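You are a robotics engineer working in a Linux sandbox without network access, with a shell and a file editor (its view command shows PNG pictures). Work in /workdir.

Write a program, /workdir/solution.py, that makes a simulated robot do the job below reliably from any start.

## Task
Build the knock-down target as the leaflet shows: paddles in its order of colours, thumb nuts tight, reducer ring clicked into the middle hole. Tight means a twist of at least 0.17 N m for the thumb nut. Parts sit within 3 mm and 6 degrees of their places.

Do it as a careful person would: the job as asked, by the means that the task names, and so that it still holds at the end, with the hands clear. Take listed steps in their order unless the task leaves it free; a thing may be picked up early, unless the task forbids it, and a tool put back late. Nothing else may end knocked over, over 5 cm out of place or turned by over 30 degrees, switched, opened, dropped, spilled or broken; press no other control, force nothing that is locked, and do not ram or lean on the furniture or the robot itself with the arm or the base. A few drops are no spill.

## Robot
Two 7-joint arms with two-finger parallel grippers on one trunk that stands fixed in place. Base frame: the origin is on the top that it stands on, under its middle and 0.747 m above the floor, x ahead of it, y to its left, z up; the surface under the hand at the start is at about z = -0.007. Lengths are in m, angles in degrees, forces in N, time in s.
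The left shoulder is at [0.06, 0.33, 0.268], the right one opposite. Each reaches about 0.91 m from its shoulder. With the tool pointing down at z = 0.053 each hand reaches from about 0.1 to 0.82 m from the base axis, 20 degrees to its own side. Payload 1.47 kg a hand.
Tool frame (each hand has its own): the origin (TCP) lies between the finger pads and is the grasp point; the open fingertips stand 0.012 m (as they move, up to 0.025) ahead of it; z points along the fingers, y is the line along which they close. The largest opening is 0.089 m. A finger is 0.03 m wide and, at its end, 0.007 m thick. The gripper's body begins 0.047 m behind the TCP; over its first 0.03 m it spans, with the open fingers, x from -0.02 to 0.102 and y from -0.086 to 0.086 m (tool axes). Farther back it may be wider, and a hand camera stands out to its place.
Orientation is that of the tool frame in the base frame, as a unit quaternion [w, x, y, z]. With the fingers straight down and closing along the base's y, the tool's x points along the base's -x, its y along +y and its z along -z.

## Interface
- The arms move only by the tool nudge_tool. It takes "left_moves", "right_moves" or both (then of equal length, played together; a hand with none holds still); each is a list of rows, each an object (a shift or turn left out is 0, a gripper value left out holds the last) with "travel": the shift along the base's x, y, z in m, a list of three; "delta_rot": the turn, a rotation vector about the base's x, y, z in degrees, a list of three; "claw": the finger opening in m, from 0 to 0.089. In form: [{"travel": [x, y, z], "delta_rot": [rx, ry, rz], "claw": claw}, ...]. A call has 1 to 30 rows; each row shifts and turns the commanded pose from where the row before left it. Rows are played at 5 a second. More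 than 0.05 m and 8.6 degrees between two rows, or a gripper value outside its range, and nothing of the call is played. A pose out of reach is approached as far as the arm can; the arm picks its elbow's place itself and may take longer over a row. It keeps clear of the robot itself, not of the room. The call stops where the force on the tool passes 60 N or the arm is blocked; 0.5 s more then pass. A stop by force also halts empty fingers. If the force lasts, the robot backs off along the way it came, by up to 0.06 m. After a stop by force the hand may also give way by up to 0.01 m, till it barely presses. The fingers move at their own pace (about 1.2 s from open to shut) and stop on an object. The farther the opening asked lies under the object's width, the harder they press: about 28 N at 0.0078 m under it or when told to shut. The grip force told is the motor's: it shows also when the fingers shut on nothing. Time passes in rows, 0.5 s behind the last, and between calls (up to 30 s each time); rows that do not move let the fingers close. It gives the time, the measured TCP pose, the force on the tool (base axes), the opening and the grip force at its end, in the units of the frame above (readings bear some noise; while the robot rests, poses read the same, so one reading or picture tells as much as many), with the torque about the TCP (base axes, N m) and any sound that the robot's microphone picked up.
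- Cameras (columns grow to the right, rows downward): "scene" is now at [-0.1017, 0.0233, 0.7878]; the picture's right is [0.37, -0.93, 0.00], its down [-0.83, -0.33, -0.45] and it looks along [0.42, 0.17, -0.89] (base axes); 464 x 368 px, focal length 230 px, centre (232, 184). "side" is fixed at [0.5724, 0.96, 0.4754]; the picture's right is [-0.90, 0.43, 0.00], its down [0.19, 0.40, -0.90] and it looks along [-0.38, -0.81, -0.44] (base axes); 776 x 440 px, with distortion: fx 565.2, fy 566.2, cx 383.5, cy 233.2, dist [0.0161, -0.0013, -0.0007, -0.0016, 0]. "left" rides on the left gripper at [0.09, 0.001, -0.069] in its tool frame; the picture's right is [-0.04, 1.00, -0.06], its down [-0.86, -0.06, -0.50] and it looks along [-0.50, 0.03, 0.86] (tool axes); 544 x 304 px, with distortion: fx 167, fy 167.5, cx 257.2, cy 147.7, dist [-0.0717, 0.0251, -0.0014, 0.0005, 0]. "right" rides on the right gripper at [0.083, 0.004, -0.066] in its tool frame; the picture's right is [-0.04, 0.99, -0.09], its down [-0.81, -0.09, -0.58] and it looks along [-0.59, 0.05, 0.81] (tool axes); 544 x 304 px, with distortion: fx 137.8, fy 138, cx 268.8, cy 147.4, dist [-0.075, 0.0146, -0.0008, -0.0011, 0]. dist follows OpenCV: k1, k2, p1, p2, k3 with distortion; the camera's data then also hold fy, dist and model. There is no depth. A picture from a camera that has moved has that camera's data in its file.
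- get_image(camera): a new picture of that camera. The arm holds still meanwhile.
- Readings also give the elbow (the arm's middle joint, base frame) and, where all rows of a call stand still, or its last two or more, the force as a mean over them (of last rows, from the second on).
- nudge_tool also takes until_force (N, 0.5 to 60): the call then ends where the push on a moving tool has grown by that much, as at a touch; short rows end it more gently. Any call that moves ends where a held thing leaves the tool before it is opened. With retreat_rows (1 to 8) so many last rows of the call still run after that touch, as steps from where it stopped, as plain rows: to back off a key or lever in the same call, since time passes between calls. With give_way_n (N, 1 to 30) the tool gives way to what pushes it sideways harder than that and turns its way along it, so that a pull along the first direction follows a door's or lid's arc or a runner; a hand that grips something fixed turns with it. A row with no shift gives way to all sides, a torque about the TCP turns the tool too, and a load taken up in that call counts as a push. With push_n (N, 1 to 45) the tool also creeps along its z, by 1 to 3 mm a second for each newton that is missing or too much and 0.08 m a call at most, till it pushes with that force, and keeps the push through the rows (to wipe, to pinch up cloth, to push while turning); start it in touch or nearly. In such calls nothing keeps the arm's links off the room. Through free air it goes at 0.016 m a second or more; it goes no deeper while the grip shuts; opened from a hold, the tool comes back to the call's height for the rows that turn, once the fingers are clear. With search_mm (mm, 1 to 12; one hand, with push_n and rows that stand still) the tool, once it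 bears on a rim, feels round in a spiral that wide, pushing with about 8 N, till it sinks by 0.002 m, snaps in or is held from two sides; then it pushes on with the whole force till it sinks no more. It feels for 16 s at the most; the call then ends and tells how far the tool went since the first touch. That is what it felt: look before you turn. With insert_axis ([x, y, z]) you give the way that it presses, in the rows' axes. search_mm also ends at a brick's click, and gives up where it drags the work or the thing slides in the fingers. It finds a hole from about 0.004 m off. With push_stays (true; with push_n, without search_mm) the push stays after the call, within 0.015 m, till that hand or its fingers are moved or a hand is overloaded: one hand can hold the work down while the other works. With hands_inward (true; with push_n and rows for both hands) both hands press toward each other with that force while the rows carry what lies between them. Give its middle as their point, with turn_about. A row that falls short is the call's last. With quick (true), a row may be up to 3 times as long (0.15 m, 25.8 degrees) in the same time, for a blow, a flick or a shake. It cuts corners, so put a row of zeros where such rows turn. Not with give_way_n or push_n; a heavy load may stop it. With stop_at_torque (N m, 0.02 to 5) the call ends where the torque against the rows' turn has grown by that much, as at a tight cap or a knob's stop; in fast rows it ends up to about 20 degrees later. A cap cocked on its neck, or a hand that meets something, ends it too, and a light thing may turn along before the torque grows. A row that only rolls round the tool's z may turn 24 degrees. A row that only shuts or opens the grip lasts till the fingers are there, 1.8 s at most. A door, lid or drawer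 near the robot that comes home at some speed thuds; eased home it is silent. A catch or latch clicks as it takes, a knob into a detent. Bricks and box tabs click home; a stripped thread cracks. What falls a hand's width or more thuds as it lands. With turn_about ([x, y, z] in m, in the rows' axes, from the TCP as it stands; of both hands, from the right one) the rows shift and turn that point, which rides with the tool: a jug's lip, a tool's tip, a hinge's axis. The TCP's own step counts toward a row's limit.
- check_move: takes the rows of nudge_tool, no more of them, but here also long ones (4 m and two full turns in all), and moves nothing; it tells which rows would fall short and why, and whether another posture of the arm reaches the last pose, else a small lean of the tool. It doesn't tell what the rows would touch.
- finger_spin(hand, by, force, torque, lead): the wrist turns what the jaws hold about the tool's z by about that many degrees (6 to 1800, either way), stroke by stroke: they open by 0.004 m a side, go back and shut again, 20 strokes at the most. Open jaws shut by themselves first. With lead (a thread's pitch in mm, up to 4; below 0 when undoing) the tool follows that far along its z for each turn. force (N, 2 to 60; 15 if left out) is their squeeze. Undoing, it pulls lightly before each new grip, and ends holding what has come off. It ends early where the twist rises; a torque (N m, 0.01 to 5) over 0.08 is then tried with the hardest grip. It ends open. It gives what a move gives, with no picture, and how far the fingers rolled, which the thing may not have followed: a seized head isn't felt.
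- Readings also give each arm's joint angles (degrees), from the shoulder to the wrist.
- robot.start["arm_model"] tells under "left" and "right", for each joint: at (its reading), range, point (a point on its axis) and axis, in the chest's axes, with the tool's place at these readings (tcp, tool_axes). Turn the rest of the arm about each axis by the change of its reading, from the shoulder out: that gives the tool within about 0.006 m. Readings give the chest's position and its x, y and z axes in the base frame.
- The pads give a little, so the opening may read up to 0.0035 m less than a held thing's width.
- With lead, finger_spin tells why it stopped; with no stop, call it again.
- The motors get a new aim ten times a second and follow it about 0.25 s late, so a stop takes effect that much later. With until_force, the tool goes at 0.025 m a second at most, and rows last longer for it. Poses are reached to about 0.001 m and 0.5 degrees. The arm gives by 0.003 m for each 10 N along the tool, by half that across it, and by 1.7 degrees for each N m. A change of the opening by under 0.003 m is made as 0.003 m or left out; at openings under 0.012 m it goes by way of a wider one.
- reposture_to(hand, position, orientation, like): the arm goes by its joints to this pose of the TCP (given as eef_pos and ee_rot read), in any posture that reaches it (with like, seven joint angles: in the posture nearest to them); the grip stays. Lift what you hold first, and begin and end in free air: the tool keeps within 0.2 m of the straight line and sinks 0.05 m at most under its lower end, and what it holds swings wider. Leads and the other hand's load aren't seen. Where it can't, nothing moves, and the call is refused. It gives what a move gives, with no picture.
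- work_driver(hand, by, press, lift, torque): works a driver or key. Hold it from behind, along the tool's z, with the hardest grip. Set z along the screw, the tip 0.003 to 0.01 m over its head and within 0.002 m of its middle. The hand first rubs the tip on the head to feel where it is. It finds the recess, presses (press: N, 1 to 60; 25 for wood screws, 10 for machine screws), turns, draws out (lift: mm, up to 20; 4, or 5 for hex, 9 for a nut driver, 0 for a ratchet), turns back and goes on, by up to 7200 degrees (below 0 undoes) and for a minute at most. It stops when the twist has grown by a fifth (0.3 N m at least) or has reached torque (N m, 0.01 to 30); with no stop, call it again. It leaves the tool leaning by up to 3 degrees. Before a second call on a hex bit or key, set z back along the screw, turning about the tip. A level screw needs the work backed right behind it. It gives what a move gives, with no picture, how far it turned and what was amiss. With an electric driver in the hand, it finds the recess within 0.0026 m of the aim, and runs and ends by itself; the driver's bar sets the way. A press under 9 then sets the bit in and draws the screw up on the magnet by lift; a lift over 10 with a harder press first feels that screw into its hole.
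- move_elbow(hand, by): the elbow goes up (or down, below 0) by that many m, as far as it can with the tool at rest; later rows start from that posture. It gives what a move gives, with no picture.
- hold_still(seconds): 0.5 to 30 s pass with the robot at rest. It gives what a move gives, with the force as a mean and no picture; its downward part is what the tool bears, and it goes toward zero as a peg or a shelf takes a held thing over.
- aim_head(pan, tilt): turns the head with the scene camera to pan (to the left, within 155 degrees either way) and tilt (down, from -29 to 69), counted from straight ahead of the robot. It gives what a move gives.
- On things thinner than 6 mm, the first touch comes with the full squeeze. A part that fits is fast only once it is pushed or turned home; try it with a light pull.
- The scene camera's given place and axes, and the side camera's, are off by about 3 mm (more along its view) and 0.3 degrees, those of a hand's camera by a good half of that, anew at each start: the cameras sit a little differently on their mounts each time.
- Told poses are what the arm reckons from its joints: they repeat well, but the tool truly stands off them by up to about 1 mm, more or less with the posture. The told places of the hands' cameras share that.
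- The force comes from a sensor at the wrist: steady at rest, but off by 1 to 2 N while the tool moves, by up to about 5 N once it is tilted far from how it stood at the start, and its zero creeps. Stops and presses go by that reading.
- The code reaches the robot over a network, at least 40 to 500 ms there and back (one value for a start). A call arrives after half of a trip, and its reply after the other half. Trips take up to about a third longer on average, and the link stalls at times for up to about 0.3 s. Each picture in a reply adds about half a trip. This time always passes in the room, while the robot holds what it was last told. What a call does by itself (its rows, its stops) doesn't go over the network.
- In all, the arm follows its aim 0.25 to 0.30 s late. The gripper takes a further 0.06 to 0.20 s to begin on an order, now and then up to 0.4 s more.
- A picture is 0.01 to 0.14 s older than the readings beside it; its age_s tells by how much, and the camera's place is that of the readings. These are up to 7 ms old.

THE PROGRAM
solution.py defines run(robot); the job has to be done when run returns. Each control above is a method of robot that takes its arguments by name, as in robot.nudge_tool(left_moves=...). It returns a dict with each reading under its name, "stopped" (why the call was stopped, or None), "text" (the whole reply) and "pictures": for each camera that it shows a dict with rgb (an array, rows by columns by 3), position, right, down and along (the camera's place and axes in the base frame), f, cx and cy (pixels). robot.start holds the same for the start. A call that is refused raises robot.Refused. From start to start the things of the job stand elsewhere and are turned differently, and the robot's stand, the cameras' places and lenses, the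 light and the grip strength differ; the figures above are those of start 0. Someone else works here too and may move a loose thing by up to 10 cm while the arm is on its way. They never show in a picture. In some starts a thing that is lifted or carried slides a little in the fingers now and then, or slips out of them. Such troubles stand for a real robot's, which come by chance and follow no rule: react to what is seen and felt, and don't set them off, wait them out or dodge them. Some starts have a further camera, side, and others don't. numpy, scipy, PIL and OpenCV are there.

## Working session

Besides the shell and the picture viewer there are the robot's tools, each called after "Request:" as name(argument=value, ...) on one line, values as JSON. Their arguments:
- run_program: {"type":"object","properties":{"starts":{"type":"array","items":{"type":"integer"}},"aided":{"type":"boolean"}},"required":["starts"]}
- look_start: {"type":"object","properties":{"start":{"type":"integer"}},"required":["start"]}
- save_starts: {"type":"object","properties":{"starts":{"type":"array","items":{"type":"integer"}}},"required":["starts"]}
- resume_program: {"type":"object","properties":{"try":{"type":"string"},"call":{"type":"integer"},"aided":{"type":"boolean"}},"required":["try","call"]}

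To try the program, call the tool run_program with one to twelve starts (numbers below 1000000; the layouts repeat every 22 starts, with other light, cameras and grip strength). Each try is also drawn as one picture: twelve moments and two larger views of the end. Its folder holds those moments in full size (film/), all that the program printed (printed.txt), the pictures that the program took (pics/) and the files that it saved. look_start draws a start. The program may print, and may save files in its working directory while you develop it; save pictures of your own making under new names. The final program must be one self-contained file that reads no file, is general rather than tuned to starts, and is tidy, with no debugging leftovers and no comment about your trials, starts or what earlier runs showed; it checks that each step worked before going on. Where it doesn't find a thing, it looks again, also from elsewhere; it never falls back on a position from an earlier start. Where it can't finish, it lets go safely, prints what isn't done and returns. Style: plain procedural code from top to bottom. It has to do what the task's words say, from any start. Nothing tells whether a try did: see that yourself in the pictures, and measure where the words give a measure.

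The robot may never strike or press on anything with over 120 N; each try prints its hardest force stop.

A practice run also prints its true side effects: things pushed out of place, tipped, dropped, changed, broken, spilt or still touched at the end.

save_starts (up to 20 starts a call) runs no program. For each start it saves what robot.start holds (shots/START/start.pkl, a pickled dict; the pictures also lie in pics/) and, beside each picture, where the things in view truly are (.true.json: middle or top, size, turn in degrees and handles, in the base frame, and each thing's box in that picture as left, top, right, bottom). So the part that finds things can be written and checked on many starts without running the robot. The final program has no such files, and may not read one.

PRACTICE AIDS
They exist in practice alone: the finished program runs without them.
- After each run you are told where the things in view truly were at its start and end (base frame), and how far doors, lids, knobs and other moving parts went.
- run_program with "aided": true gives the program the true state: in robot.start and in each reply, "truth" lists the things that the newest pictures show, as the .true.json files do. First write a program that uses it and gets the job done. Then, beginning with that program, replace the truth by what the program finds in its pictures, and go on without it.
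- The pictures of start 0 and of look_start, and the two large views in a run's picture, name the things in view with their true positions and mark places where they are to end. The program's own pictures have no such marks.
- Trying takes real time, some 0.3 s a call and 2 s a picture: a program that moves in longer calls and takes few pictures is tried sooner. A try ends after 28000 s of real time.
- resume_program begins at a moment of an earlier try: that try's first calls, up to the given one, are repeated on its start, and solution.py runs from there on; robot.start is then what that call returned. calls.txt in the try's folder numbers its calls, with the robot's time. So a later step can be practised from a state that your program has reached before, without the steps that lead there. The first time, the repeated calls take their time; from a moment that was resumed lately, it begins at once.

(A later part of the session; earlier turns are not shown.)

```bash
cd /workdir && cat src/c_vision.py
```

```text
# ---------------------------------------------------------------- colours

def ramp(values, zero, one):
    return np.clip((values - zero) / (one - zero), 0, 1).astype(np.float32)


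def colour_maps(rgb):
    """How strongly each pixel shows each of the kit's colours, and whether it is bare wooden top."""
    red, green, blue = cv2.split(cv2.GaussianBlur(rgb, (0, 0), 0.6) + 4)
    cool, brightest = blue / red, np.maximum(np.maximum(red, green), blue)
    woody = (cool > 0.25) & (cool < 0.76) & (green > 0.65 * red) & (green < red) & (red > 50)
    wood_red, wood_green, wood_blue = np.median(rgb[woody], 0) + 4 if woody.any() else (140, 110, 70)
    wood_cool, wood_pale = wood_blue / wood_red, (wood_green + wood_blue) / wood_red
    light, level = brightest / wood_red, red + blue + wood_red
    maps = {"blue": ramp(blue / (red + 6), 1.2, 1.6) * ramp(blue / green, 1.05, 1.25) * ramp(green / red, 0.9, 1.1),
            "green": ramp(green / (np.maximum(red, blue) + 4), 1.15, 1.45),
            "purple": ramp(np.minimum(red, blue) / (green + 3), 1.1, 1.3) * ramp(cool, 0.7, 1.0)}
    plain = 1 - np.maximum.reduce(list(maps.values()))
    maps["warm"] = ramp((red - blue) / level, 0, 0.55) * 2
    maps["pale"] = ramp((green + blue - wood_pale * red) / (2 - wood_pale) / level, -0.1, 0.4) * 2 * plain
    maps["dark"] = ramp(light, 0.8, 0.25) * plain
    maps["bare"] = ramp((1 - cool) / (1 - wood_cool), 0.45, 0.65) * ramp(light, 0.25, 0.4) * plain
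    return maps


def hue_name(colours):
    red, green, blue = np.median(colours, 0)
    hue = (green - blue) / max(red - blue, 1)
    return "red" if hue < 0.27 else "orange" if hue < 0.64 else "yellow"


def paint(mask, view, solids, value, grow=0):
    """Fills the silhouettes of solids in a mask of the view's size."""
    for is_round, axes, middle, half in solids:
        rim = around(1, 0.4) if is_round else np.array([[1, 1, 0], [1, -1, 0], [-1, 1, 0], [-1, -1, 0]])
        points = np.concatenate([(rim + [0, 0, z]) * half for z in np.linspace(-1, 1, 5)]) @ axes.T + middle
        pixels = project(view, points)
        pixels = pixels[pixels[:, 0] != -999]
        if len(pixels) > 2:
            hull = cv2.convexHull(np.round(pixels).astype(np.int32))
            cv2.fillConvexPoly(mask, hull, value)
            cv2.polylines(mask, [hull], True, value, 1 + 2 * grow)
    return mask


def prepared(view, blockers):
    clear = np.zeros(view["rgb"].shape[:2], np.float32)
    clear[3:-3, 3:-3] = 1
    return dict(view, maps=colour_maps(view["rgb"]), blockers=blockers, clear=paint(clear, view, blockers, 0, 3))


def behind(view, things, scale):
    """The view, knowing that these things may hide what is sought; the high ones hide all that lies on the top."""
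    solids = solids_of(things, scale)
    high = [solid for solid in solids if solid[2][2] > 0.04]
    return dict(view, blockers=view["blockers"] + solids, clear=paint(view["clear"].copy(), view, high, 0, 1))


# ---------------------------------------------------------------- fitting a part's edges

def edge_rows(kind, pose, scale, view):
    """The edges of a part that the view should show."""
    eye = view["eye"]
    step = 2.5 * np.linalg.norm(pose[:3, 3] - eye) / view["lens"][0, 0]
    pieces = [outline(placed(KIT[kind]["body"], pose, scale), eye, step)]
    for x, y, radius, z in KIT[kind].get("marks", []):
        rim = around(radius / 1000, step)
        points = apply(pose, (rim * radius + [x, y, z]) * scale / 1000)
        pieces.append(np.stack([points, np.cross([0, 0, 1], rim) @ pose[:3, :3].T, -rim @ pose[:3, :3].T], 1))
    rows = np.concatenate(pieces)
    hidden = first_hit(view["blockers"], eye, rows[:, 0], 0.0015) < 1
    return rows[in_picture(view, project(view, rows[:, 0]), 4) & ~hidden]


def nearest_edges(view, rows, reach):
    """For each expected edge point: the edge found across it, the way across, and how distinct it is."""
    points = rows[:, 0]
    pixels = project(view, points)
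    along = project(view, points + rows[:, 1] * 1e-4) - pixels
    along /= np.linalg.norm(along, axis=1, keepdims=True) + 1e-12
    across = along[:, ::-1] * [1, -1]
    across *= np.sign(((project(view, points + rows[:, 2] * 1e-4) - pixels) * across).sum(1))[:, None]
    offsets = np.arange(-2 * reach - 5, 2 * reach + 6) / 2
    lines = pixels[:, None] + offsets[:, None] * across[:, None]
    profiles = sum(sample(view["rgb"], lines + side * along[:, None]) for side in (-1, 0, 1)) / 3
    tints = profiles / (profiles.sum(-1, keepdims=True) + 40)
    foreign = np.linalg.norm(tints - np.median(tints[:, 2 * reach], 0), axis=-1)
    distinct = np.clip((foreign[:, 8:] - foreign[:, :-8]) / (foreign[:, 8:] + foreign[:, :-8] + 0.03), 0, 1)
    linear = 255 * (profiles / 255) ** 1.6
    slope, offsets = np.linalg.norm(linear[:, 6:-2] - linear[:, 2:-6], axis=-1), offsets[4:-4]
    peak = (slope[:, 1:-1] >= slope[:, :-2]) & (slope[:, 1:-1] > slope[:, 2:])
    merit = peak * (np.sqrt(slope) * distinct)[:, 1:-1] * np.exp(-0.5 * (offsets[1:-1] / reach) ** 2)
    each, best = np.arange(len(rows)), merit.argmax(1) + 1
    before, at, after = (slope[each, best + side] for side in (-1, 0, 1))
    found = offsets[best] + 0.25 * np.clip((before - after) / np.minimum(before - 2 * at + after, -1e-6), -1, 1)
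    return pixels + found[:, None] * across, across, distinct[each, best] * (merit.max(1) > 0)


def fit(views, kind, pose, scale, spread, slack=0.005, about=None):
    """Lays a part's edges on the pictures.

    spread says how far each of these may give, 0 for not at all: three shifts and three turns (in the frame
    about), then the scale and the six figures of the camera's mount. slack is how far off the guess may be.
    """
    spread = np.r_[spread, np.zeros(13 - len(spread))]
    free = np.diag(spread)[spread > 0]
    about = frame(pose[:3, 3]) if about is None else about

    def state(amounts):
        change = amounts @ free
        return about @ frame(change[:3], turn(change[3:6])) @ inverse(about) @ pose, scale + change[6], change[7:]

    def misses(amounts, matches):
        now, size, mount = state(amounts)
        return np.concatenate([((project(corrected(view, mount), apply(now, own * size)) - found) * across).sum(1)
                               for view, own, found, across, _ in matches])

    amounts, support = np.zeros(len(free)), 0.0
    for share in (1, 0.7, 0.45, 0.25, 0.1, 0):
        now, size, mount = state(amounts)
        matches, reaches = [], []
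        for view in views:
            seen = corrected(view, mount)
            rows = edge_rows(kind, now, size, seen)
            pixel = np.linalg.norm(now[:3, 3] - view["eye"]) / view["lens"][0, 0]
            reach = int(np.clip(1.5 + share * slack / pixel, 2, 30))
            if len(rows) > 7:
                matches.append((view, apply(inverse(now), rows[:, 0]) / size) + nearest_edges(seen, rows, reach))
                reaches += [(reach, max(0.8, 0.0008 / pixel))] * len(rows)
        if not matches:
            support = 0.0
            break
        reach, allowed = np.transpose(reaches)
        distinct = np.concatenate([match[4] for match in matches])
        miss = misses(amounts, matches)
        slopes = np.stack([(misses(amounts + 1e-3 * way, matches) - miss) * 1e3 for way in np.eye(len(free))], 1)
        step = np.zeros(len(free))
        for _ in range(6):
            weight = distinct / (1 + ((miss + slopes @ step) / (0.25 * reach)) ** 2)
            step = -np.linalg.solve(slopes.T * weight @ slopes + np.eye(len(free)), slopes.T @ (weight * miss) + amounts)
        amounts = amounts + step
        support = np.mean((abs(miss + slopes @ step) < allowed) & (distinct > 0.15))
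    now, size, mount = state(amounts)
    return {"kind": kind, "pose": now, "scale": size, "mount": mount, "support": support}


# ---------------------------------------------------------------- finding parts

CELL = 0.002


def ground(low, high, z=0.0):
    """A grid of points on a level plane."""
    x, y = np.meshgrid(np.arange(low[0], high[0], CELL), np.arange(low[1], high[1], CELL), indexing="ij")
    return np.stack([x, y, np.full_like(x, z)], -1)


TOP = ground((0, -0.36), (0.7, 0.66))


def on_map(values, points):
    """What a map of the top holds under each point."""
    cells = np.clip(np.round((points[..., :2] - TOP[0, 0, :2]) / CELL).astype(int), 0, np.array(values.shape) - 1)
    return values[cells[..., 0], cells[..., 1]]


def ground_around(pose, reach):
    return ground(pose[:2, 3] - reach, pose[:2, 3] + reach, pose[2, 3])


def footprints(views, kind, scale, grid):
    """Where the views agree that something of the part's colour and height stands, and where they see at all."""
    total, weights = np.zeros(grid.shape[:2]), np.zeros(grid.shape[:2])
    for view in views:
        levels = [project(view, grid + [0, 0, level * scale / 1000]) for level in KIT[kind]["levels"]]
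        sight = grid - view["eye"]
        weight = np.minimum(*[sample(view["clear"], pixels) for pixels in levels]) * sight[..., 2] ** 2
        weight = weight / (sight ** 2).sum(-1) ** 2
        total += weight * np.minimum(*[sample(view["maps"][KIT[kind]["colour"]], pixels) for pixels in levels])
        weights += weight
    return (total / (weights + 1e-6)).astype(np.float32), (weights > 0.5).astype(np.float32)


@functools.lru_cache(None)
def stencils(kind, scale, yaw):
    """Weights that average over a part's footprint, and over a band just around it."""
    solids = [(is_round, axes, middle * [1, 1, 0], half)
              for is_round, axes, middle, half in placed(KIT[kind]["body"], flat(0, 0, 0, yaw), scale)]
    extent = CELL * int(max(np.linalg.norm(middle) + np.linalg.norm(half) for _, _, middle, half in solids) / CELL + 5)
    grid = ground((-extent, -extent), (extent + CELL / 2, extent + CELL / 2))
    holes = [post(x, y, radius, -50, 50) for x, y, radius, _ in KIT[kind].get("marks", [])]
    distance = np.maximum(distance_to(solids, grid), -distance_to(placed(holes, flat(0, 0, 0, yaw), scale), grid))
    inside = (distance < 0) & (np.linalg.norm(grid, axis=-1) >= KIT[kind].get("bore", 0) / 1000)
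    border = (distance > 0.002) & (distance < 0.008)
    return [(mask / mask.sum()).astype(np.float32) for mask in (inside, border)]


def stand_out(cover, seen, masks):
    """From 0 to 1: how evenly a footprint at each place is stronger than the band around it."""
    means, scatter, shown = [], 0.06, 1
    for mask in masks:
        share, first, second = (cv2.filter2D(seen * cover ** power, -1, mask, borderType=cv2.BORDER_CONSTANT)
                                for power in (0, 1, 2))
        share = np.maximum(share, 0.01)
        means.append(first / share)
        scatter = scatter + 2 * np.maximum(second / share - means[-1] ** 2, 0)
        shown = shown * ramp(share, 0.3, 0.75)
    contrast = means[0] - means[1]
    return shown * contrast / np.sqrt(contrast ** 2 + scatter)


def likely_poses(views, kind, scale, grid):
    """The poses at which the part's footprint stands out, best first."""
    cover, seen = footprints(views, kind, scale, grid)
    yaws = range(0, max(KIT[kind]["period"], 1), 10 if kind == "paddle" else 4)
    scores = np.array([stand_out(cover, seen, stencils(kind, round(scale, 2), yaw)) for yaw in yaws])
    best, best_yaw = scores.max(0), np.array(yaws)[scores.argmax(0)]
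    peaks = map(tuple, np.argwhere((best == ndimage.maximum_filter(best, 9)) & (best > 0.3)))
    return [(best[peak], flat(*grid[peak], best_yaw[peak])) for peak in sorted(peaks, key=lambda peak: -best[peak])]


def bare_around(views, pose, radius):
    """The share of a circle around the pose where bare top shows."""
    circle = pose[:3, 3] + radius * around(1, 0.3)
    return max(sample(view["maps"]["bare"] * view["clear"], project(view, circle)).mean() for view in views)


def find_parts(views, kind, scale, grid, others):
    """The parts of one kind that stand on the grid's plane, clear of the others; the surest first."""
    found, views = [], [behind(view, others, scale) for view in views]
    for score, pose in likely_poses(views, kind, scale, grid)[:16]:
        if score < 0.5 or distance_to(solids_of(others + found, scale), pose[:3, 3] + [0, 0, 0.007]) < 0.005:
            continue
        ranges = np.array([np.linalg.norm(view["eye"] - pose[:3, 3]) for view in views])
        near = [view for view, away in zip(views, ranges) if away < 1.5 * ranges.min()]
        thing = fit(near, kind, pose, scale, (0.01, 0.01, 0, 0, 0, 5 if KIT[kind]["period"] else 0))
        thing["merit"] = score * thing["support"] ** 0.5
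        enough = 0.6 if kind in ("plate", "strip", "bar") else 0.48
        if thing["merit"] > enough and (kind != "spacer" or bare_around(near, pose, 0.02) > 0.35):
            if kind == "paddle":
                spots = apply(thing["pose"], [[x * scale / 1000, 0, 0.01] for x in range(-30, 40, 5)])
                thing["hue"] = hue_name(np.concatenate([colours_at(view, spots) for view in near]))
            found.append(thing)
    return sorted(found, key=lambda thing: -thing["merit"])


def find_back(views, scales, grid, spread):
    """The back on the grid's plane, turned so that its pins are on its -x side, or None."""
    fits = [fit(views, "back", pose, scale, spread, 0.015)
            for scale in scales for score, pose in likely_poses(views, "back", scale, grid)[:1] if score > 0.5]
    if not fits:
        return None
    back = max(fits, key=lambda thing: thing["support"])
    pins = np.array([[-40, -60, 37], [-40, 60, 37]]) * back["scale"] / 1000

    def blue_at_pins(pose):
        return sum(sample(ndimage.minimum_filter(view["maps"]["blue"], 3),
                          project(corrected(view, back["mount"]), apply(pose, pins))).sum() for view in views)

    return dict(back, pose=min(back["pose"], back["pose"] @ flat(0, 0, 0, 180), key=blue_at_pins))


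def colours_at(view, points):
    pixels = project(view, points)
    return sample(view["rgb"], pixels)[sample(view["clear"], pixels) > 0.5]


def clutter_distances(views, things, scale):
    """How far each cell of the top lies from anything that is neither bare wood nor kit, below zero inside it."""
    colours, weights = 0, 1e-6
    for view in views:
        pixels = project(view, TOP)
        weight = (sample(view["clear"], pixels) / ((TOP - view["eye"]) ** 2).sum(-1) ** 2)[..., None]
        colours, weights = colours + weight * sample(view["rgb"], pixels), weights + weight
    red, green, blue = cv2.split(colours / weights)
    from_kit, tint = distance_to(solids_of(things, scale), TOP), (red - blue + 1.5j * (red - green)) / (red + 1)
    wood = (from_kit > 0.02) & (from_kit < 0.06)
    tint /= np.median(tint[wood].real) + 1j * np.median(tint[wood].imag)
    bare = (tint.real - abs(tint.imag) > 0.6) & (red > 0.3 * np.median(red[wood]))
    clutter = ndimage.binary_opening(~bare & (from_kit > 0.012), iterations=5)
    clutter = ndimage.binary_fill_holes(clutter | ndimage.binary_closing(clutter, iterations=10))
    return CELL * (ndimage.distance_transform_edt(~clutter) - ndimage.distance_transform_edt(clutter))


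# ---------------------------------------------------------------- finding a part that has fallen

def colour_bins(view):
    """The cell of a colour histogram that each pixel falls in."""
    red, green, blue = cv2.split(np.log(cv2.GaussianBlur(view["rgb"], (0, 0), 0.6) + 12))
    cells = np.round([12 * (red - green) + 14, 8 * (blue - green) + 22, 4 * green]).astype(int)
    return np.ravel_multi_index(cells, (40, 40, 40), mode="clip")


def histogram(views, masks, blur=1):
    cells = np.concatenate([colour_bins(view)[mask * view["clear"] > 0] for view, mask in zip(views, masks)])
    counts = np.bincount(cells, minlength=40 ** 3).reshape(40, 40, 40) / max(len(cells), 1)
    return ndimage.gaussian_filter(counts, blur).ravel() + 1e-7


def colours_of(views, things, scale):
    """The histogram of the colours that these things show, in more or less light."""
    solids = [solid for thing in things for solid in placed(KIT[thing["kind"]]["body"], thing["pose"], scale)]
    masks = [cv2.erode(paint(0 * view["clear"], view, solids, 1), None, iterations=2) for view in views]
    return histogram(views, masks, (1, 1, 2.5))


def evidence(views, step, scale, known, points):
    """From -1 to 1 for each point: whether the views show the part's colours there where no known thing has them."""
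    odds = np.log(step["colours"] / (histogram(views, [1] * len(views)) + 0.002 * step["colours"]))
    match = 2 * ramp(odds / (odds @ step["colours"]), -0.2, 0.6) - 1
    total, shown = 0, 0.5
    for view in views:
        explained = 0 * view["clear"]
        for thing in known:
            kind = KIT[thing["kind"]]
            holes = [post(x, y, radius, z, z) for x, y, radius, z in kind.get("marks", [])]
            paint(explained, view, solids_of([thing], scale), float(kind["colour"] == KIT[step["kind"]]["colour"]), 1)
            paint(explained, view, placed(holes + kind.get("trim", []), thing["pose"], scale), 1, 1)
        pixels = project(view, points)
        total += sample(np.minimum(match[colour_bins(view)], 1 - explained) * view["clear"], pixels)
        shown += sample(view["clear"], pixels)
    return np.minimum(total / shown, on_map(step["trust"], points))


def note_looks(views, step, parts, scale, known, clutter):
    """Notes the parts' colours, and a map of how far to trust them: less on clutter and where they show already."""
    step["colours"] = colours_of(views, parts, scale)
    near_open_top = CELL * ndimage.distance_transform_edt(clutter < 0.07) < 0.095
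    step["trust"] = np.where(near_open_top & (TOP[..., 0] > 0.04), clutter > 0.004, -1)
    already = ndimage.maximum_filter(evidence(views, step, scale, known, TOP), 5) > 0.3
    step["trust"] = np.minimum(step["trust"], 1 - 0.7 * already)


def stray_spots(views, step, scale, known, grid):
    """The places where a small patch of the part's colours shows, the clearest first."""
    patches = np.maximum(evidence(views, step, scale, known, grid + (0, 0, 0.008)), 0)
    spotty = cv2.GaussianBlur(patches, (0, 0), 3) - 2 * cv2.GaussianBlur(patches, (0, 0), 14)
    peaks = map(tuple, np.argwhere((spotty == ndimage.maximum_filter(spotty, 41)) & (spotty > 0.05)))
    return [frame(grid[peak]) for peak in sorted(peaks, key=lambda peak: -spotty[peak])]


def points_in(kind, scale):
    """Points scattered through a part, in its own frame."""
    random, solids = np.random.default_rng(0), solids_of([{"kind": kind, "pose": frame()}], scale)
    cloud = np.concatenate([random.uniform(-half, half, (900, 3)) @ axes.T + middle for _, axes, middle, half in solids])
    return random.permutation(cloud[distance_to(solids, cloud) < 0])[:120]


def mean_weight(space, weights, points):
    return ndimage.map_coordinates(weights, ((points - space[0, 0, 0]) / CELL).T, order=1, cval=-1).mean(0)


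def filling_poses(kind, scale, space, weights):
    """A few poses in which the part fills the most weight in a grid of points, by random search."""
    random, cloud = np.random.default_rng(0), points_in(kind, scale)
    middle = cloud.mean(0)
    chance = np.maximum(ndimage.uniform_filter(weights, 3).ravel().astype(float), 1e-4) ** 3
    places = space.reshape(-1, 3)[random.choice(chance.size, 1500, p=chance / chance.sum())]
    tilts = random.normal(0, 0.25 if KIT[kind]["period"] else 1, (1500, 2))
    turns = Rotation.from_euler("xyz", np.c_[tilts, random.uniform(0, 2 * np.pi, 1500)]).as_matrix()
    scores, size = np.full(1500, -2.0), np.linalg.norm(cloud - middle, axis=1).mean()
    for stride in np.geomspace(0.5 * size, 0.0005, 40):
        new_places = places + random.normal(0, stride, places.shape) * (1, 1, 0.5)
        new_turns = Rotation.from_rotvec(random.normal(0, 0.6 * stride / size, places.shape)).as_matrix() @ turns
        new_scores = mean_weight(space, weights, (cloud - middle) @ new_turns.transpose(0, 2, 1) + new_places[:, None])
        better = new_scores > scores
        places[better], turns[better], scores[better] = new_places[better], new_turns[better], new_scores[better]
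    best = []
    for k in np.argsort(-scores):
        away = np.linalg.norm(places[best] - places[k], axis=1)
        if len(best) < 10 and scores[k] > 0 and sum(away < 0.015) < 2 and sum(away < 0.1) < 6:
            best.append(k)
    return [frame(places[k], turns[k]) @ frame(-middle) for k in best]


def find_strays(views, step, scale, known, spot):
    """The ways in which the part may be lying near the spot, on the top or on other things, each with its merit."""
    kind, solids = step["kind"], solids_of(known, scale)
    space = ground_around(flat(*spot[:2, 3], 0), 0.15)[:, :, None] + np.arange(-3, 45)[:, None] * [0, 0, CELL]
    weights = evidence(views, step, scale, known, space)
    likely = weights > -0.7
    weights[likely] -= distance_to(solids, space[likely]) < -0.002
    weights[space[..., 2] < -0.001] = -1
    views = [behind(view, known, scale) for view in views]
    found, cloud = [], points_in(kind, scale)
    shifts = [(0, 0, 0), (0.007, 0, 0), (-0.007, 0, 0), (0, 0.007, 0), (0, -0.007, 0)]
    for pose, shift in itertools.product(filling_poses(kind, scale, space, weights), shifts):
        for guess, tilt, chance in ((levelled(kind, pose, scale), 0, 1), (pose, 6, 0.85)):
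            seen = fit(views, kind, shifted(guess, shift), scale, (0.004, 0.004, 0.004, tilt, tilt, 6))
            points = apply(seen["pose"], cloud)
            filled = ramp(mean_weight(space, weights, points), -0.5, 0.2)
            resting = ramp(abs(min(points[:, 2].min(), max(distance_to(solids, points).min(), 0))), 0.008, 0.003)
            found.append(dict(as_it_lies(kind, seen["pose"], scale), hue=step.get("hue"),
                              merit=chance * seen["support"] * filled * resting))
    return found


def levelled(kind, pose, scale):
    """The part tipped about its middle until it stands or lies level."""
    middle, axis = np.array([0, 0, top_of(kind, scale) / 2]), np.cross(pose[:3, 2], (0, 0, 1))
    tip = turn(axis / (np.linalg.norm(axis) + 1e-9) * wrap(4 * tilt_of(pose)) / 4)
    return frame(apply(pose, middle), tip @ pose[:3, :3]) @ frame(-middle)


def end_for_end(kind, pose, scale):
    return pose @ frame((0, 0, top_of(kind, scale)), turn((180, 0, 0)))


def as_it_lies(kind, pose, scale):
    """The part, with its z upward and, if it is round, its y level; astray unless it stands flat on the top."""
    if pose[2, 2] < 0:
        pose = end_for_end(kind, pose, scale)
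    if tilt_of(pose) < 7 and pose[2, 3] < 0.003:
        return {"kind": kind, "pose": flat(*pose[:2, 3], 0, yaw_of(pose))}
    if not KIT[kind]["period"]:
        heading = np.degrees(np.arctan2(pose[1, 2], pose[0, 2]))
        pose = flat(*pose[:3, 3], heading) @ frame(rotation=turn((0, tilt_of(pose), 0)))
    return {"kind": kind, "pose": pose, "astray": True}


# ---------------------------------------------------------------- reading the leaflet

def on_row(rows, spots):
    """Pixels of spots given in pitches along (real) and below (imaginary) each row (middle, pitch, taper)."""
    middle, pitch, taper = rows.T[..., None]
    spots = middle + pitch * np.array(spots) / (1 + taper * np.real(spots))
    return np.stack([spots.real, spots.imag], -1)


def read_order(view):
    """The five colours in the leaflet's picture of the finished target, from the back's +y end on, or None."""
    warm = cv2.GaussianBlur(view["maps"]["warm"], (0, 0), 0.8)
    spotty = cv2.GaussianBlur(warm, (0, 0), view["lens"][0, 0] / 55) - cv2.GaussianBlur(warm, (0, 0), 12)
    is_peak = (spotty == ndimage.maximum_filter(spotty, 5)) & (spotty > 0.12)
    peaks = np.argwhere(is_peak)[np.argsort(-spotty[is_peak])[:80]] @ [1j, 1]
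    rows = np.array([((a + b) / 2 + taper * (b - a), (b - a) * (0.25 - taper ** 2), taper)
                     for a, b in itertools.combinations(peaks, 2) if 25 < abs(b - a) < 200
                     for taper in np.arange(-0.06, 0.07, 0.015)])
    if not len(rows):
        return None
    rim = 1j ** np.arange(4)
    discs = [k + 0.15 * way for k in (-2, -1, 1, 2) for way in rim]
    gaps = [k + side for k in (-2, -1, 1, 2) for side in (-0.6j, 0.6j)] + list(0.3 * rim)
    merit = sample(warm, on_row(rows, discs)).min(1) - sample(warm, on_row(rows, gaps)).max(1)
    if merit.max() < 0.15:
        return None
    row = rows[[merit.argmax()]]
    order = [hue_name(sample(view["rgb"], on_row(row, k + 0.08 * rim)[0])) for k in range(-2, 3)]
    above, below = (sample(view["rgb"], on_row(row, [side - 0.5, side, side + 0.5])).mean() for side in (-0.9j, 0.9j))
    # With the dark handle below the row, the picture's left is the back's +y end.
    return order if below < above else order[::-1]
```

```bash
cd /workdir && cat src/d_arms.py src/e_look.py
```

```text
# ---------------------------------------------------------------- moving the arms
# Heights count from the work top, whose level each hand feels for itself.

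SIDES = {"left": 1, "right": -1}
REST_POSES = {"left": [tool_at((0.32, 0.64, 0.45), 50), tool_at((-0.223, 0.613, 0.5), 135),
                       tool_at((-0.471, 0.472, 0.42), 165)],
              "right": [tool_at((0.42, -0.4, 0.4), 60)]}
WIDE_OPEN = 0.089


class Trouble(Exception):
    """A step did not work; the message says what was seen or felt."""


def command(job, name, **arguments):
    try:
        reply = getattr(job.robot, name)(**arguments)
    except job.robot.Refused as refusal:
        raise Trouble(f"the robot refused {name}: {refusal}") from None
    job.readings.update(reply)
    job.sounds += " ".join(re.findall("heard:.*", reply.get("text", "")))
    return reply


def tool(job, hand):
    rotation = Rotation.from_quat(np.roll(job.readings[hand + "_ee_rot"], -1)).as_matrix()
    return raised(frame(job.readings[hand + "_eef_pos"], rotation), -job.level[hand])


def gap(job, hand):
    return job.readings[hand + "_finger_gap"]


def fingertip(opening):
    """How far the fingertips stand ahead of the TCP."""
    return np.sqrt(0.055 ** 2 - (opening / 2 - 0.009) ** 2) - 0.0295


def finger_solids(opening):
    tip, inner = 1000 * fingertip(opening), 500 * opening
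    return [solid for side in (-1, 1) for solid in (box(-15, 15, side * inner, side * (inner + 7), tip - 50, tip),
                                                    box(-15, 15, side * inner, side * (inner + 14), tip - 60, tip - 18),
                                                    box(-14, 14, 0, side * (inner + 40), -70, tip - 55))]


PALM = [box(-40, 38, -55, 55, -150, -47)]
HAND = PALM + [box(38, 102, -30, 30, -110, -47), box(-70, 70, -70, 70, -330, -190)]


def from_shoulder(hand, pose):
    """Distance and heading of a pose, seen from above the arm's shoulder."""
    x, y = pose[:2, 3] - [0.06, 0.33 * SIDES[hand]]
    return np.hypot(x, y), np.degrees(np.arctan2(y, x))


def wrist_roll(hand, pose):
    return wrap(yaw_of(pose) - from_shoulder(hand, pose)[1])


def between(hand, start, goal, step, angle=8.0, via=()):
    """Poses on the way to the goal, turning the way round that the wrist can go."""
    spin = np.diff([from_shoulder(hand, pose)[1] + wrist_roll(hand, pose) for pose in (start, goal)])[0]
    rest = turn_vector(turn((0, 0, -spin)) @ goal[:3, :3] @ start[:3, :3].T)
    points = points_along([start[:3, 3], *via, goal[:3, 3]], step, 1 + int((abs(spin) + np.linalg.norm(rest)) / angle))
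    return [frame(point, turn((0, 0, share * spin)) @ turn(share * rest) @ start[:3, :3])
            for point, share in zip(points, np.linspace(0, 1, len(points) + 1)[1:])]


def rows_through(start, poses):
    """The rows that lead through the poses, rounded without adding up errors."""
    rows = []
    for pose in poses:
        travel = np.round((pose - start)[:3, 3], 4)
        delta_rot = np.round(turn_vector(pose[:3, :3] @ start[:3, :3].T), 1)
        start = frame(start[:3, 3] + travel, turn(delta_rot) @ start[:3, :3])
        rows.append({"travel": travel.tolist(), "delta_rot": delta_rot.tolist()})
    return rows


def play(job, hand, rows, end, **options):
    """Plays rows that lead to the pose end, and keeps track of the pose that the arm is aiming at."""
    reply = command(job, "nudge_tool", **{hand + "_moves": rows}, **options)
    now = tool(job, hand)
    if reply["stopped"] or "out of reach" in reply["text"] or "push_n" in options:
        job.aim[hand] = now
    else:
        lag = turn_vector(now[:3, :3] @ end[:3, :3].T)
        job.aim[hand] = frame((0.6 * end + 0.4 * now)[:3, 3], turn(0.4 * lag) @ end[:3, :3])
    if job.held and (gap(job, hand) < job.held["width"] - 0.004 or "left the tool" in reply["text"]):
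        kind, job.held = job.held["kind"], None
        job.lost = now
        raise Trouble(f"the {kind} slipped out of the fingers")
    return reply


def follow(job, hand, poses, **options):
    """Moves through the poses as far as the arm reaches; tells what stopped it, if anything did."""
    for first in range(0, len(poses), 30):
        leg = poses[first:first + 30]
        reply = play(job, hand, rows_through(job.aim[hand], leg), leg[-1], **options)
        if reply["stopped"] or "out of reach" in reply["text"]:
            return reply["stopped"]
    return None


def move(job, hand, goal, step=0.035, via=(), slack=0.02):
    """Moves to the goal, or at least to within slack of it; where a way is cut short, it goes on straight."""
    for corners in (via, ()):
        stopped = follow(job, hand, between(hand, job.aim[hand], goal, step, via=corners))
        if stopped and "left the tool" not in stopped:
            raise Trouble(f"the {hand} arm stopped: {stopped}")
        if not stopped and np.linalg.norm((tool(job, hand) - goal)[:3, 3]) < slack:
            return
    raise Trouble(f"the {hand} arm reaches no farther")


def feel(job, hand, goal, force, step):
    """Moves toward the goal until the tool meets something; tells whether it did."""
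    return bool(follow(job, hand, between(hand, job.aim[hand], goal, step), until_force=force))


def settle(job, hand, goal):
    """Moves to the goal and works off what the joints' friction leaves."""
    for _ in range(3):
        move(job, hand, goal)
        miss = inverse(goal) @ tool(job, hand)
        if np.linalg.norm(miss[:2, 3]) < 0.0006 and abs(yaw_of(miss)) < 0.25:
            break
    if np.linalg.norm(miss[:3, 3]) > 0.003 or abs(yaw_of(miss)) > 3:
        raise Trouble(f"the {hand} hand does not reach its place")


def roll_tool(job, hand, angle, lead=0.0, **options):
    """Rolls the upright tool about its own axis, rising by lead for each turn to the left."""
    parts = np.linspace(0, angle, 2 + int(abs(angle) / 22))[1:]
    return follow(job, hand, [job.aim[hand] @ flat(0, 0, -lead * part / 360, -part) for part in parts], **options)


def set_grip(job, hand, opening):
    play(job, hand, [{"claw": float(np.clip(opening, 0, WIDE_OPEN))}], job.aim[hand])


def push(job, hand, force, **options):
    play(job, hand, [{"travel": [0, 0, 0]}] * 8, job.aim[hand], push_n=force, insert_axis=[0, 0, -1], **options)


def touch(job, hand, point, yaw, opening):
    """Lowers the fingertips on what should have its top at the point; tells how much higher they find it."""
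    goal = tool_at(point + (0, 0, fingertip(opening)), yaw)
    move(job, hand, raised(goal, 0.06))
    set_grip(job, hand, opening)
    if not feel(job, hand, raised(goal, 0.012), 6, 0.005):
        feel(job, hand, raised(goal, -0.012), 5, 0.0012)
    return (tool(job, hand) - goal)[2, 3]


def rise(job, hand, height):
    if job.aim[hand][2, 3] < height:
        move(job, hand, raised(job.aim[hand], height - job.aim[hand][2, 3]), slack=np.inf)


def in_reach(job, hand, goals):
    poses = [job.aim[hand]]
    for goal in goals:
        poses += between(hand, poses[-1], goal, 1.0, 100)
    reply = command(job, "check_move", **{hand + "_moves": rows_through(poses[0], poses[1:])})
    return "every row is in reach" in reply["text"]


def reposture(job, hand, goal):
    """Goes to the goal by the joints, with the elbow upright above the arm."""
    side = SIDES[hand]
    like = [-side * from_shoulder(hand, goal)[1], 0, 0, 110, 0, 70, side * wrist_roll(hand, goal)]
    reply = command(job, "reposture_to", hand=hand, position=raised(goal, job.level[hand])[:3, 3].tolist(),
                    orientation=np.roll(Rotation.from_matrix(goal[:3, :3]).as_quat(), 1).tolist(),
                    like=np.array(like).tolist())
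    job.aim[hand] = tool(job, hand)
    if reply["stopped"]:
        raise Trouble(f"the {hand} arm stopped: {reply['stopped']}")


def park(job, hand):
    rise(job, hand, 0.3)
    for pose in REST_POSES[hand]:
        reposture(job, hand, pose)
    job.hand = None


def ready(job, hand):
    """Brings the hand above the back in a fresh posture, with the other arm out of the way."""
    above = tool_at((*job.back[:2, 3], 0.19), from_shoulder(hand, job.back)[1])
    if job.hand != hand:
        if job.hand:
            park(job, job.hand)
        job.hand = hand
        for pose in REST_POSES[hand][-2::-1] + [raised(above, 0.13)]:
            reposture(job, hand, pose)
    elif job.readings[hand + "_elbow"][2] < 0.36:
        rise(job, hand, 0.25)
        reposture(job, hand, raised(above, 0.13))
    rise(job, hand, 0.17)
    move(job, hand, above, slack=np.inf)
    reposture(job, hand, above)


# ---------------------------------------------------------------- looking

LEVEL_FIT = (0.01, 0.01, 0, 0, 0, 5)
MOUNT_FIT = (0.002, 0.002, 0.003, 0.3, 0.3, 0.3)
SCALES = (0.9, 0.97, 1.04)


def look(job, hand):
    """A picture from the hand's camera, taken at rest."""
    command(job, "hold_still", seconds=0.5)
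    view = corrected(view_of(command(job, "get_image", camera=hand)["pictures"][hand]), job.mount[hand])
    view["eye"][2] -= job.level[hand]
    return prepared(view, placed(finger_solids(gap(job, hand)) + PALM, tool(job, hand)))


def look_from(job, hand, pose):
    move(job, hand, pose, slack=np.inf)
    return look(job, hand)


def assembly(job, added=()):
    """The back and the parts that have been put on it."""
    steps = [{"kind": "back", "seat": frame()}, *job.done, *added]
    return [dict(step, pose=job.back @ step["seat"]) for step in steps]


def spot_back(job):
    """Finds the back roughly with the head's camera."""
    for pan, tilt in ((15, 63), (45, 55), (-20, 55), (15, 45)):
        command(job, "aim_head", pan=pan, tilt=tilt)
        view = prepared(view_of(command(job, "get_image", camera="scene")["pictures"]["scene"]), [])
        back = find_back([view], SCALES, TOP, (0.02, 0.02, 0, 0, 0, 5, 0.05))
        if back:
            job.back = back["pose"]
            return
    raise Trouble("the target's back is nowhere to be seen")


def measure_back(job, hand):
    """Pictures the bare back from several sides and feels its height; gives the pictures and what they show."""
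    job.level[hand], job.mount[hand] = 0.0, np.zeros(6)
    if job.hand:
        park(job, job.hand)
    spot_back(job)
    ready(job, hand)
    set_grip(job, hand, WIDE_OPEN)
    heading = from_shoulder(hand, job.back)[1]
    views = [look_from(job, hand, tool_at(job.back[:3, 3] + (0, aside, height), heading + roll))
             for aside, height, roll in ((0, 0.2, 0), (0, 0.14, -90), (0, 0.14, 90), (0.08, 0.14, 0), (-0.1, 0.14, 0), (0, 0.1, 0))]
    back = find_back(views, SCALES, ground_around(job.back, 0.25), (0.02, 0.02, 0.01, 0, 0, 5, 0.05) + MOUNT_FIT)
    if not back or back["support"] < 0.72:
        raise Trouble("the pictures of the back do not agree")
    yaw = min((yaw_of(back["pose"]) + side for side in (0, 180)), key=lambda yaw: abs(wrap(yaw - heading)))
    higher = touch(job, hand, apply(back["pose"], (-0.008, 0, 0.008 * back["scale"])), yaw, 0.016)
    if abs(higher) > 0.011:
        raise Trouble("the back is not felt where it is seen")
    job.level[hand] = back["pose"][2, 3] + higher
    job.aim[hand] = tool(job, hand)
    rise(job, hand, 0.17)
    return views, back


def calibrate(job):
    """Measures the kit's scale, the top's level and how the hands' cameras sit on their mounts."""
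    measured = {hand: persist(job, measure_back, hand) for hand in SIDES}
    job.scale = np.average([back["scale"] for _, back in measured.values()],
                           weights=[views[0]["lens"][0, 0] ** 2 for views, _ in measured.values()])
    for hand, (views, back) in measured.items():
        back = fit(views, "back", back["pose"], job.scale, (0.02, 0.02, 0.01, 0, 0, 5, 0) + MOUNT_FIT, 0.008)
        height = back["pose"][2, 3]
        job.mount[hand] = back["mount"] + np.r_[views[0]["axes"][2] * (job.level[hand] - height), 0, 0, 0]
        job.back = raised(back["pose"], -height)


def middle_of(job, thing):
    return thing["pose"] @ frame((0, 0, top_of(thing["kind"], job.scale) / 2))


def doubts(job, thing):
    """How often a part has been sought in vain just where this one is seen."""
    return sum(apart(middle_of(job, thing), pose) < 0.006 for pose in job.misses)


def missed(job, thing, message):
    """The trouble of a part that is not as it was seen; its place is noted as doubtful."""
    job.misses.append(middle_of(job, thing))
    return Trouble(message)


def survey(job):
    """Looks over the whole top for the parts that are still needed, each attempt from elsewhere; gives the views."""
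    ready(job, "right")
    set_grip(job, "right", WIDE_OPEN)
    rise(job, "right", 0.22)
    x = (0.31, 0.31, 0.37, 0.23)[job.attempt % 4]
    views = [look_from(job, "right", tool_at((x, y, 0.28), 90, 25) @ frame((-0.09, 0, 0.067)))
             for y in np.linspace(0.38, -0.16, 5)]
    job.loose = []
    for kind in KIT:
        needed = sum(step["kind"] == kind for step in job.steps)
        if needed:
            found = find_parts(views, kind, job.scale, TOP, assembly(job) + job.loose)
            job.loose += sorted(found, key=lambda thing: doubts(job, thing))[:needed]
    return views


def read_leaflet(job, views):
    """The paddles' colours in the leaflet's order, once two pictures agree on it."""
    in_kit = sorted(thing["hue"] for thing in job.loose if thing["kind"] == "paddle")
    orders = [read_order(view) for view in views]
    for ahead, aside, height in ((0.08, -0.07, 0.2), (0.08, 0, 0.2), (0.08, -0.14, 0.2), (0.12, -0.07, 0.16)):
        orders.append(read_order(look_from(job, "right", tool_at(job.back[:3, 3] + (ahead, aside, height), 180, -25))))
        fitting = [order for order in orders if order and sorted(order) == in_kit]
        if fitting and fitting.count(max(fitting, key=fitting.count)) > 1:
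            return max(fitting, key=fitting.count)
    raise Trouble("the order of colours cannot be read from the leaflet")


def measure_again(job, view, start, spread, added=()):
    """The back's pose near start, by its own edges or by the face plate's once that hides it: (support, pose)."""
    things = [dict(thing, pose=start @ thing["seat"]) for thing in assembly(job, added)]
    guide = max(things, key=lambda thing: thing["kind"] == "plate")
    view = behind(view, [thing for thing in things[1:] if thing is not guide], job.scale)
    seen = fit([view], guide["kind"], guide["pose"], job.scale, spread)
    return seen["support"], flat(*seen["pose"][:2, 3], 0, yaw_of(seen["pose"]))


def track_back(job, view, added=()):
    """Brings the back's pose up to date, searching around if it has been moved; tells whether it was found."""
    fits = [measure_again(job, view, job.back, LEVEL_FIT, added)]
    if fits[0][0] < 0.8:
        guide = max(assembly(job, added), key=lambda thing: thing["kind"] == "plate")
        for _, pose in likely_poses([view], guide["kind"], job.scale, ground_around(guide["pose"], 0.28))[:3]:
            fits.append(measure_again(job, view, turned_like(pose, job.back, 180), LEVEL_FIT, added))
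    support, pose = max(fits, key=lambda result: result[0])
    if support > 0.6:
        job.back = pose
    return support > 0.6


def turned_like(pose, other, period):
    """Of the level poses that look the same, the one that is turned most like the other."""
    turned = wrap((yaw_of(pose) - yaw_of(other)) * 360 / period) * period / 360 if period else 0
    return flat(*pose[:2, 3], 0, yaw_of(other) + turned)


def find_again(job, view, thing):
    """The exact pose of a part that the view shows from close by."""
    kind, before = thing["kind"], thing["pose"]
    for other in find_parts([view], kind, job.scale, ground_around(before, 0.16), assembly(job)):
        pose = turned_like(other["pose"], before, KIT[kind]["period"])
        if other.get("hue") == thing.get("hue") and apart(pose, before) < 0.008 and abs(yaw_of(pose @ inverse(before))) < 8:
            return pose
    raise missed(job, thing, f"the {kind} is no longer where it was seen")


def alike(things, step):
    return [thing for thing in things if (thing["kind"], thing.get("hue")) == (step["kind"], step.get("hue"))]


def look_around(job, spot):
    """Views of a spot from several sides, from as near as the hand stays in reach and clear of the clutter."""
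    above = job.back
    for point in points_along([job.back[:3, 3], spot[:3, 3] * (1, 1, 0)], 0.01):
        if on_map(job.clutter, point) < 0.1 or not 0.24 < from_shoulder("right", frame(point))[0] < 0.68:
            break
        above = frame(point)
    heading = from_shoulder("right", above)[1] + 10 * (job.attempt % 3 - 1)
    poses = [tool_at((*above[:2, 3], 0.15), heading + roll) for roll in (-130, -65, 0, 65, 130)]
    ready(job, "right")
    return [look_from(job, "right", pose) for pose in poses if in_reach(job, "right", [pose])]


def search_closely(job, step, known, spots):
    """The step's part as close views of the spots show it, or None."""
    def merit(thing):
        return thing["merit"] * 0.8 ** min(doubts(job, thing), 3)

    found = []
    for spot in spots:
        for _ in range(2):
            views = look_around(job, spot)
            near = find_strays(views, step, job.scale, known, spot) if len(views) > 1 else []
            if not near:
                break
            found.append(max(near, key=merit))
            if merit(found[-1]) > 0.6:
                return found[-1]
            if apart(found[-1]["pose"], spot) < 0.06:
                break
            spot = found[-1]["pose"]
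    return max((thing for thing in found if merit(thing) > 0.25), default=None,
               key=lambda thing: merit(thing) - apart(thing["pose"], spots[0]))


def look_again(job, step):
    """Finds the back and the parts anew, and searches closely for the step's part if one is missing."""
    ready(job, "right")
    track_back(job, look(job, "right"))
    views = survey(job)
    sure = [thing for thing in job.loose if not alike([thing], step) or doubts(job, thing) <= (thing["merit"] > 0.8)]
    if len(alike(sure, step)) >= len(alike(job.steps, step)):
        return
    spots = stray_spots(views, step, job.scale, assembly(job) + sure, TOP)[:6]
    if job.lost is not None:
        spots.sort(key=lambda spot: apart(spot, job.lost) > 0.15)
        spots.insert(int(bool(spots) and apart(spots[0], job.lost) <= 0.15), job.lost)
    thing = search_closely(job, step, assembly(job) + sure, spots[:4])
    if thing:
        job.loose = sure + [thing]
```

```bash
cd /workdir && cat src/f_plan.py
```

```text
# ---------------------------------------------------------------- planning grips and ways

SPARE = 0.01
CARRY_HEIGHT = 0.085
UPRIGHT, LEANING, STEEP = (0,), (0, 15, 30, 45, -20), (62, 70)


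def points_on(boxes, step):
    clouds = []
    for _, axes, middle, half in boxes:
        cloud = np.stack(np.meshgrid(*[np.linspace(-1, 1, int(2 * size / step) + 2) for size in half]), -1)
        clouds.append(cloud[abs(cloud).max(-1) == 1] * half @ axes.T + middle)
    return np.concatenate(clouds)


def width_of(job, kind):
    return KIT[kind]["grip"][2] * job.scale / 1000


def grip_at(point, width, yaw, lean, aside):
    """A grip on a point of a part, with the tool's pose in the part's frame."""
    depth = 0 if lean in STEEP else 0.005
    pose = tool_at(point, yaw) @ frame((aside, 0, 0), turn((0, lean, 0))) @ frame((0, 0, depth - fingertip(width)))
    return {"pose": pose, "width": width, "yaw": yaw, "style": (lean, aside), "cost": abs(lean) / 12 + (aside != 0)}


def grips_on(job, kind, leans, sides=(0,)):
    """The ways to grip a part from above."""
    x, tips, width, aside = np.array(KIT[kind]["grip"]) * job.scale / 1000
    heights = {lean: max(tips, 0.002 + 0.015 * abs(np.sin(np.radians(lean)))) + 0.005 for lean in leans}
    return [grip_at((x, 0, heights[lean]), width, yaw, lean, side * aside)
            for yaw, lean, side in itertools.product(KIT[kind]["yaws"], leans, sides)]


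def on_its_side(job, kind):
    """The pose of a round part that lies along x with its middle over the origin."""
    return frame((-top_of(kind, job.scale) / 2, 0, width_of(job, kind) / 2), turn((0, 90, 0)))


def side_grips(job, kind):
    """The ways to grip a round part that lies on its side: across it, or by its ends."""
    across, length, grips = width_of(job, kind), top_of(kind, job.scale), []
    for yaw, aside in itertools.product((0, 90, 180, 270), (0, 0.009, -0.009)):
        width, lift = (length, 0.007) if yaw % 180 else (across, 0.003)
        for lean, high in [(0, 1), (55, 0)] + [(lean, 0) for lean in LEANING]:
            height = max(across / 2 + high * lift, 0.0055 + 0.0135 * abs(np.sin(np.radians(lean))))
            grip = grip_at((0, 0, height), width, yaw, lean, aside)
            grips.append(dict(grip, pose=inverse(on_its_side(job, kind)) @ grip["pose"], style=len(grips),
                              cost=grip["cost"] + high))
    return grips


def others_than(job, thing):
    return assembly(job) + [other for other in job.loose if other is not thing]


def awkwardness(job, hand, pose, opening, things):
    """How much is against having the open hand at this pose; infinite where it would touch something."""
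    fingers, body = apply(pose, points_on(finger_solids(opening), 0.008)), apply(pose, points_on(HAND, 0.014))
    roll = abs(wrist_roll(hand, pose))
    if fingers[:, 2].min() < -0.0005 or body[:, 2].min() < 0.012 or roll > 160:
        return np.inf
    solids = solids_of([thing for thing in things if apart(thing["pose"], pose) < 0.3], job.scale)
    room = min(distance_to(solids, fingers[fingers[:, 2] < 0.085]).min(initial=1),
               distance_to(solids, body[body[:, 2] < 0.095]).min(initial=1) - 0.006, body[:, 2].min() - 0.011)
    from_clutter = on_map(job.clutter, body)
    if room < 0.001 or np.min(from_clutter + 0.5 * body[:, 2]) < 0.005:
        return np.inf
    overhang = np.max(0.03 - from_clutter - 0.3 * body[:, 2])
    return (max(0.008 - room, 0) / 0.003) ** 2 + max(overhang, 0) / 0.02 + (roll / 160) ** 4


def way_through(*ends):
    """The tool's poses down to each end and up again, with some room to correct."""
    shifts = [(0, 0, 0.09), (0.004, 0.004, 0), (-0.004, 0.004, 0), (0, -0.005, 0), (0, 0, 0.09)]
    return [shifted(end, shift) for end in ends for shift in shifts]


def best_grip(job, hand, thing, place, grips):
    """The best way for the hand to bring the part to the place, as (grip, turn of the part there), or None.

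    Each further attempt leaves more to chance, so that a grip that has failed is not chosen over and over.
    """
    others, period = others_than(job, thing), KIT[thing["kind"]]["period"] or 15
    whims = 0.5 * job.attempt * np.random.default_rng(job.attempt).random(len(grips))
    poses, costs = {}, {}
    for k, grip in enumerate(grips):
        for end, part in (("grasp", thing["pose"]), ("release", place)):
            pose = poses[end, k] = part @ grip["pose"]
            costs[end, k] = awkwardness(job, hand, pose, grip["width"] + SPARE, others) + grip["cost"] + whims[k]
        costs["release", k] -= 5 * pose[:2, 0] @ (job.back - place)[:2, 3]

    def cost(pair):
        return sum(costs[end] for end in pair) + np.ptp([wrist_roll(hand, poses[end]) for end in pair]) / 240

    @functools.lru_cache(None)
    def reached(*ends):
        return in_reach(job, hand, way_through(*[poses[end] for end in ends]))

    pairs = [(("grasp", i), ("release", k)) for (i, first), (k, second) in itertools.product(enumerate(grips), repeat=2)
             if first["style"] == second["style"] and (second["yaw"] - first["yaw"]) % period == 0]
    for grasp, release in sorted((pair for pair in pairs if cost(pair) < np.inf), key=cost):
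        if reached(grasp) and reached(release) and reached(grasp, release):
            return grips[grasp[1]], flat(0, 0, 0, grips[release[1]]["yaw"] - grips[grasp[1]]["yaw"])
    return None


def strain(hand, *poses):
    """How far the poses lie outside the arm's comfortable range; infinite if out of its reach."""
    distances = [from_shoulder(hand, pose)[0] for pose in poses]
    if max(distances) > 0.82:
        return np.inf
    return 80 * max(0.25 - min(distances), 0) + 20 * max(max(distances) - 0.63, 0)


def plan(job, things, places, grips):
    """Readies a hand that can bring one of the parts to one of the places; gives (hand, part, grip, pose) or None."""
    def effort(hand, thing, place):
        return (strain(hand, thing["pose"], place) + (hand != job.hand) + 2 * apart(thing["pose"], places[0])
                + 5 * doubts(job, thing))

    trips = list(itertools.product(things, places))
    for hand in sorted(SIDES, key=lambda hand: min((effort(hand, *trip) for trip in trips), default=0)):
        choice = sorted((trip for trip in trips if effort(hand, *trip) < np.inf), key=lambda trip: effort(hand, *trip))
        if choice:
            ready(job, hand)
        for thing, place in choice:
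            best = best_grip(job, hand, thing, place, grips)
            if best:
                return hand, thing, best[0], place @ best[1]
    return None


def free_places(job, thing, turns, enough=0.06):
    """A few level poses on bare top where the part has room and the hands get to it well, the best first."""
    room = np.minimum(job.clutter, distance_to(solids_of(others_than(job, thing), job.scale), TOP))
    room = np.minimum(room, TOP[..., 0] - 0.09)
    cloud = points_on(solids_of([dict(thing, pose=frame())], job.scale), 0.02)
    yaw = yaw_of(thing["pose"] @ flat(0, 0, 0, 90)) - 90
    rated = []
    for spot, turned in itertools.product(TOP[::10, ::10].reshape(-1, 3), turns):
        pose = flat(*spot, yaw + turned)
        clear, strains = on_map(room, apply(pose, cloud)).min(), [strain(hand, pose) for hand in SIDES]
        if clear > 0.008 and min(strains) < 1:
            passage = on_map(job.clutter, points_along([job.back[:3, 3], spot], 0.02)).min()
            remote = 3 * apart(pose, thing["pose"]) + 30 * max(spot[0] - job.back[0, 3] - 0.05, 0)
            rated.append((min(sum(strains), 2) + remote - 60 * min(clear, enough) - 100 * min(passage, 0.1), pose))
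    places = []
    for _, pose in sorted(rated, key=lambda entry: entry[0]):
        if len(places) < 3 and all(apart(pose, other) > 0.06 for other in places):
            places.append(pose)
    return places


def way_round(job, hand, goal):
    """Corners of a way to the goal that takes a small held part around the assembly rather than across it."""
    extent = abs(points_on(solids_of([dict(job.held, pose=frame())], job.scale), 1)[:, :2]).max()
    half = np.array([0.065, 0.12]) * job.scale + extent + 0.015
    start, (x, y), (goal_x, goal_y, z) = job.aim[hand], half + 0.005, apply(inverse(job.back), goal[:3, 3])
    corners = apply(job.back, [(x, y, z), (x, -y, z), (-x, -y, z), (-x, y, z)])
    gates = apply(job.back, [(x, goal_y, z), (-x, goal_y, z), (goal_x, y, z), (goal_x, -y, z)])

    def cost(via):
        points = points_along([start[:3, 3], *via, goal[:3, 3]], 0.005)
        across = (abs(apply(inverse(job.back), points)[:, :2]) < half).all(1)
        return len(via) + np.sum(1 + 4 * across + 40 * (on_map(job.clutter, points) < 0.035))

    ways = [(*first, gate) for count in range(3) for first in itertools.permutations(corners, count) for gate in gates]
    for via in sorted([()] + ways, key=cost)[:6] if extent < 0.06 else ():
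        if in_reach(job, hand, between(hand, start, goal, 0.06, 45, via)):
            return via
    return ()
```

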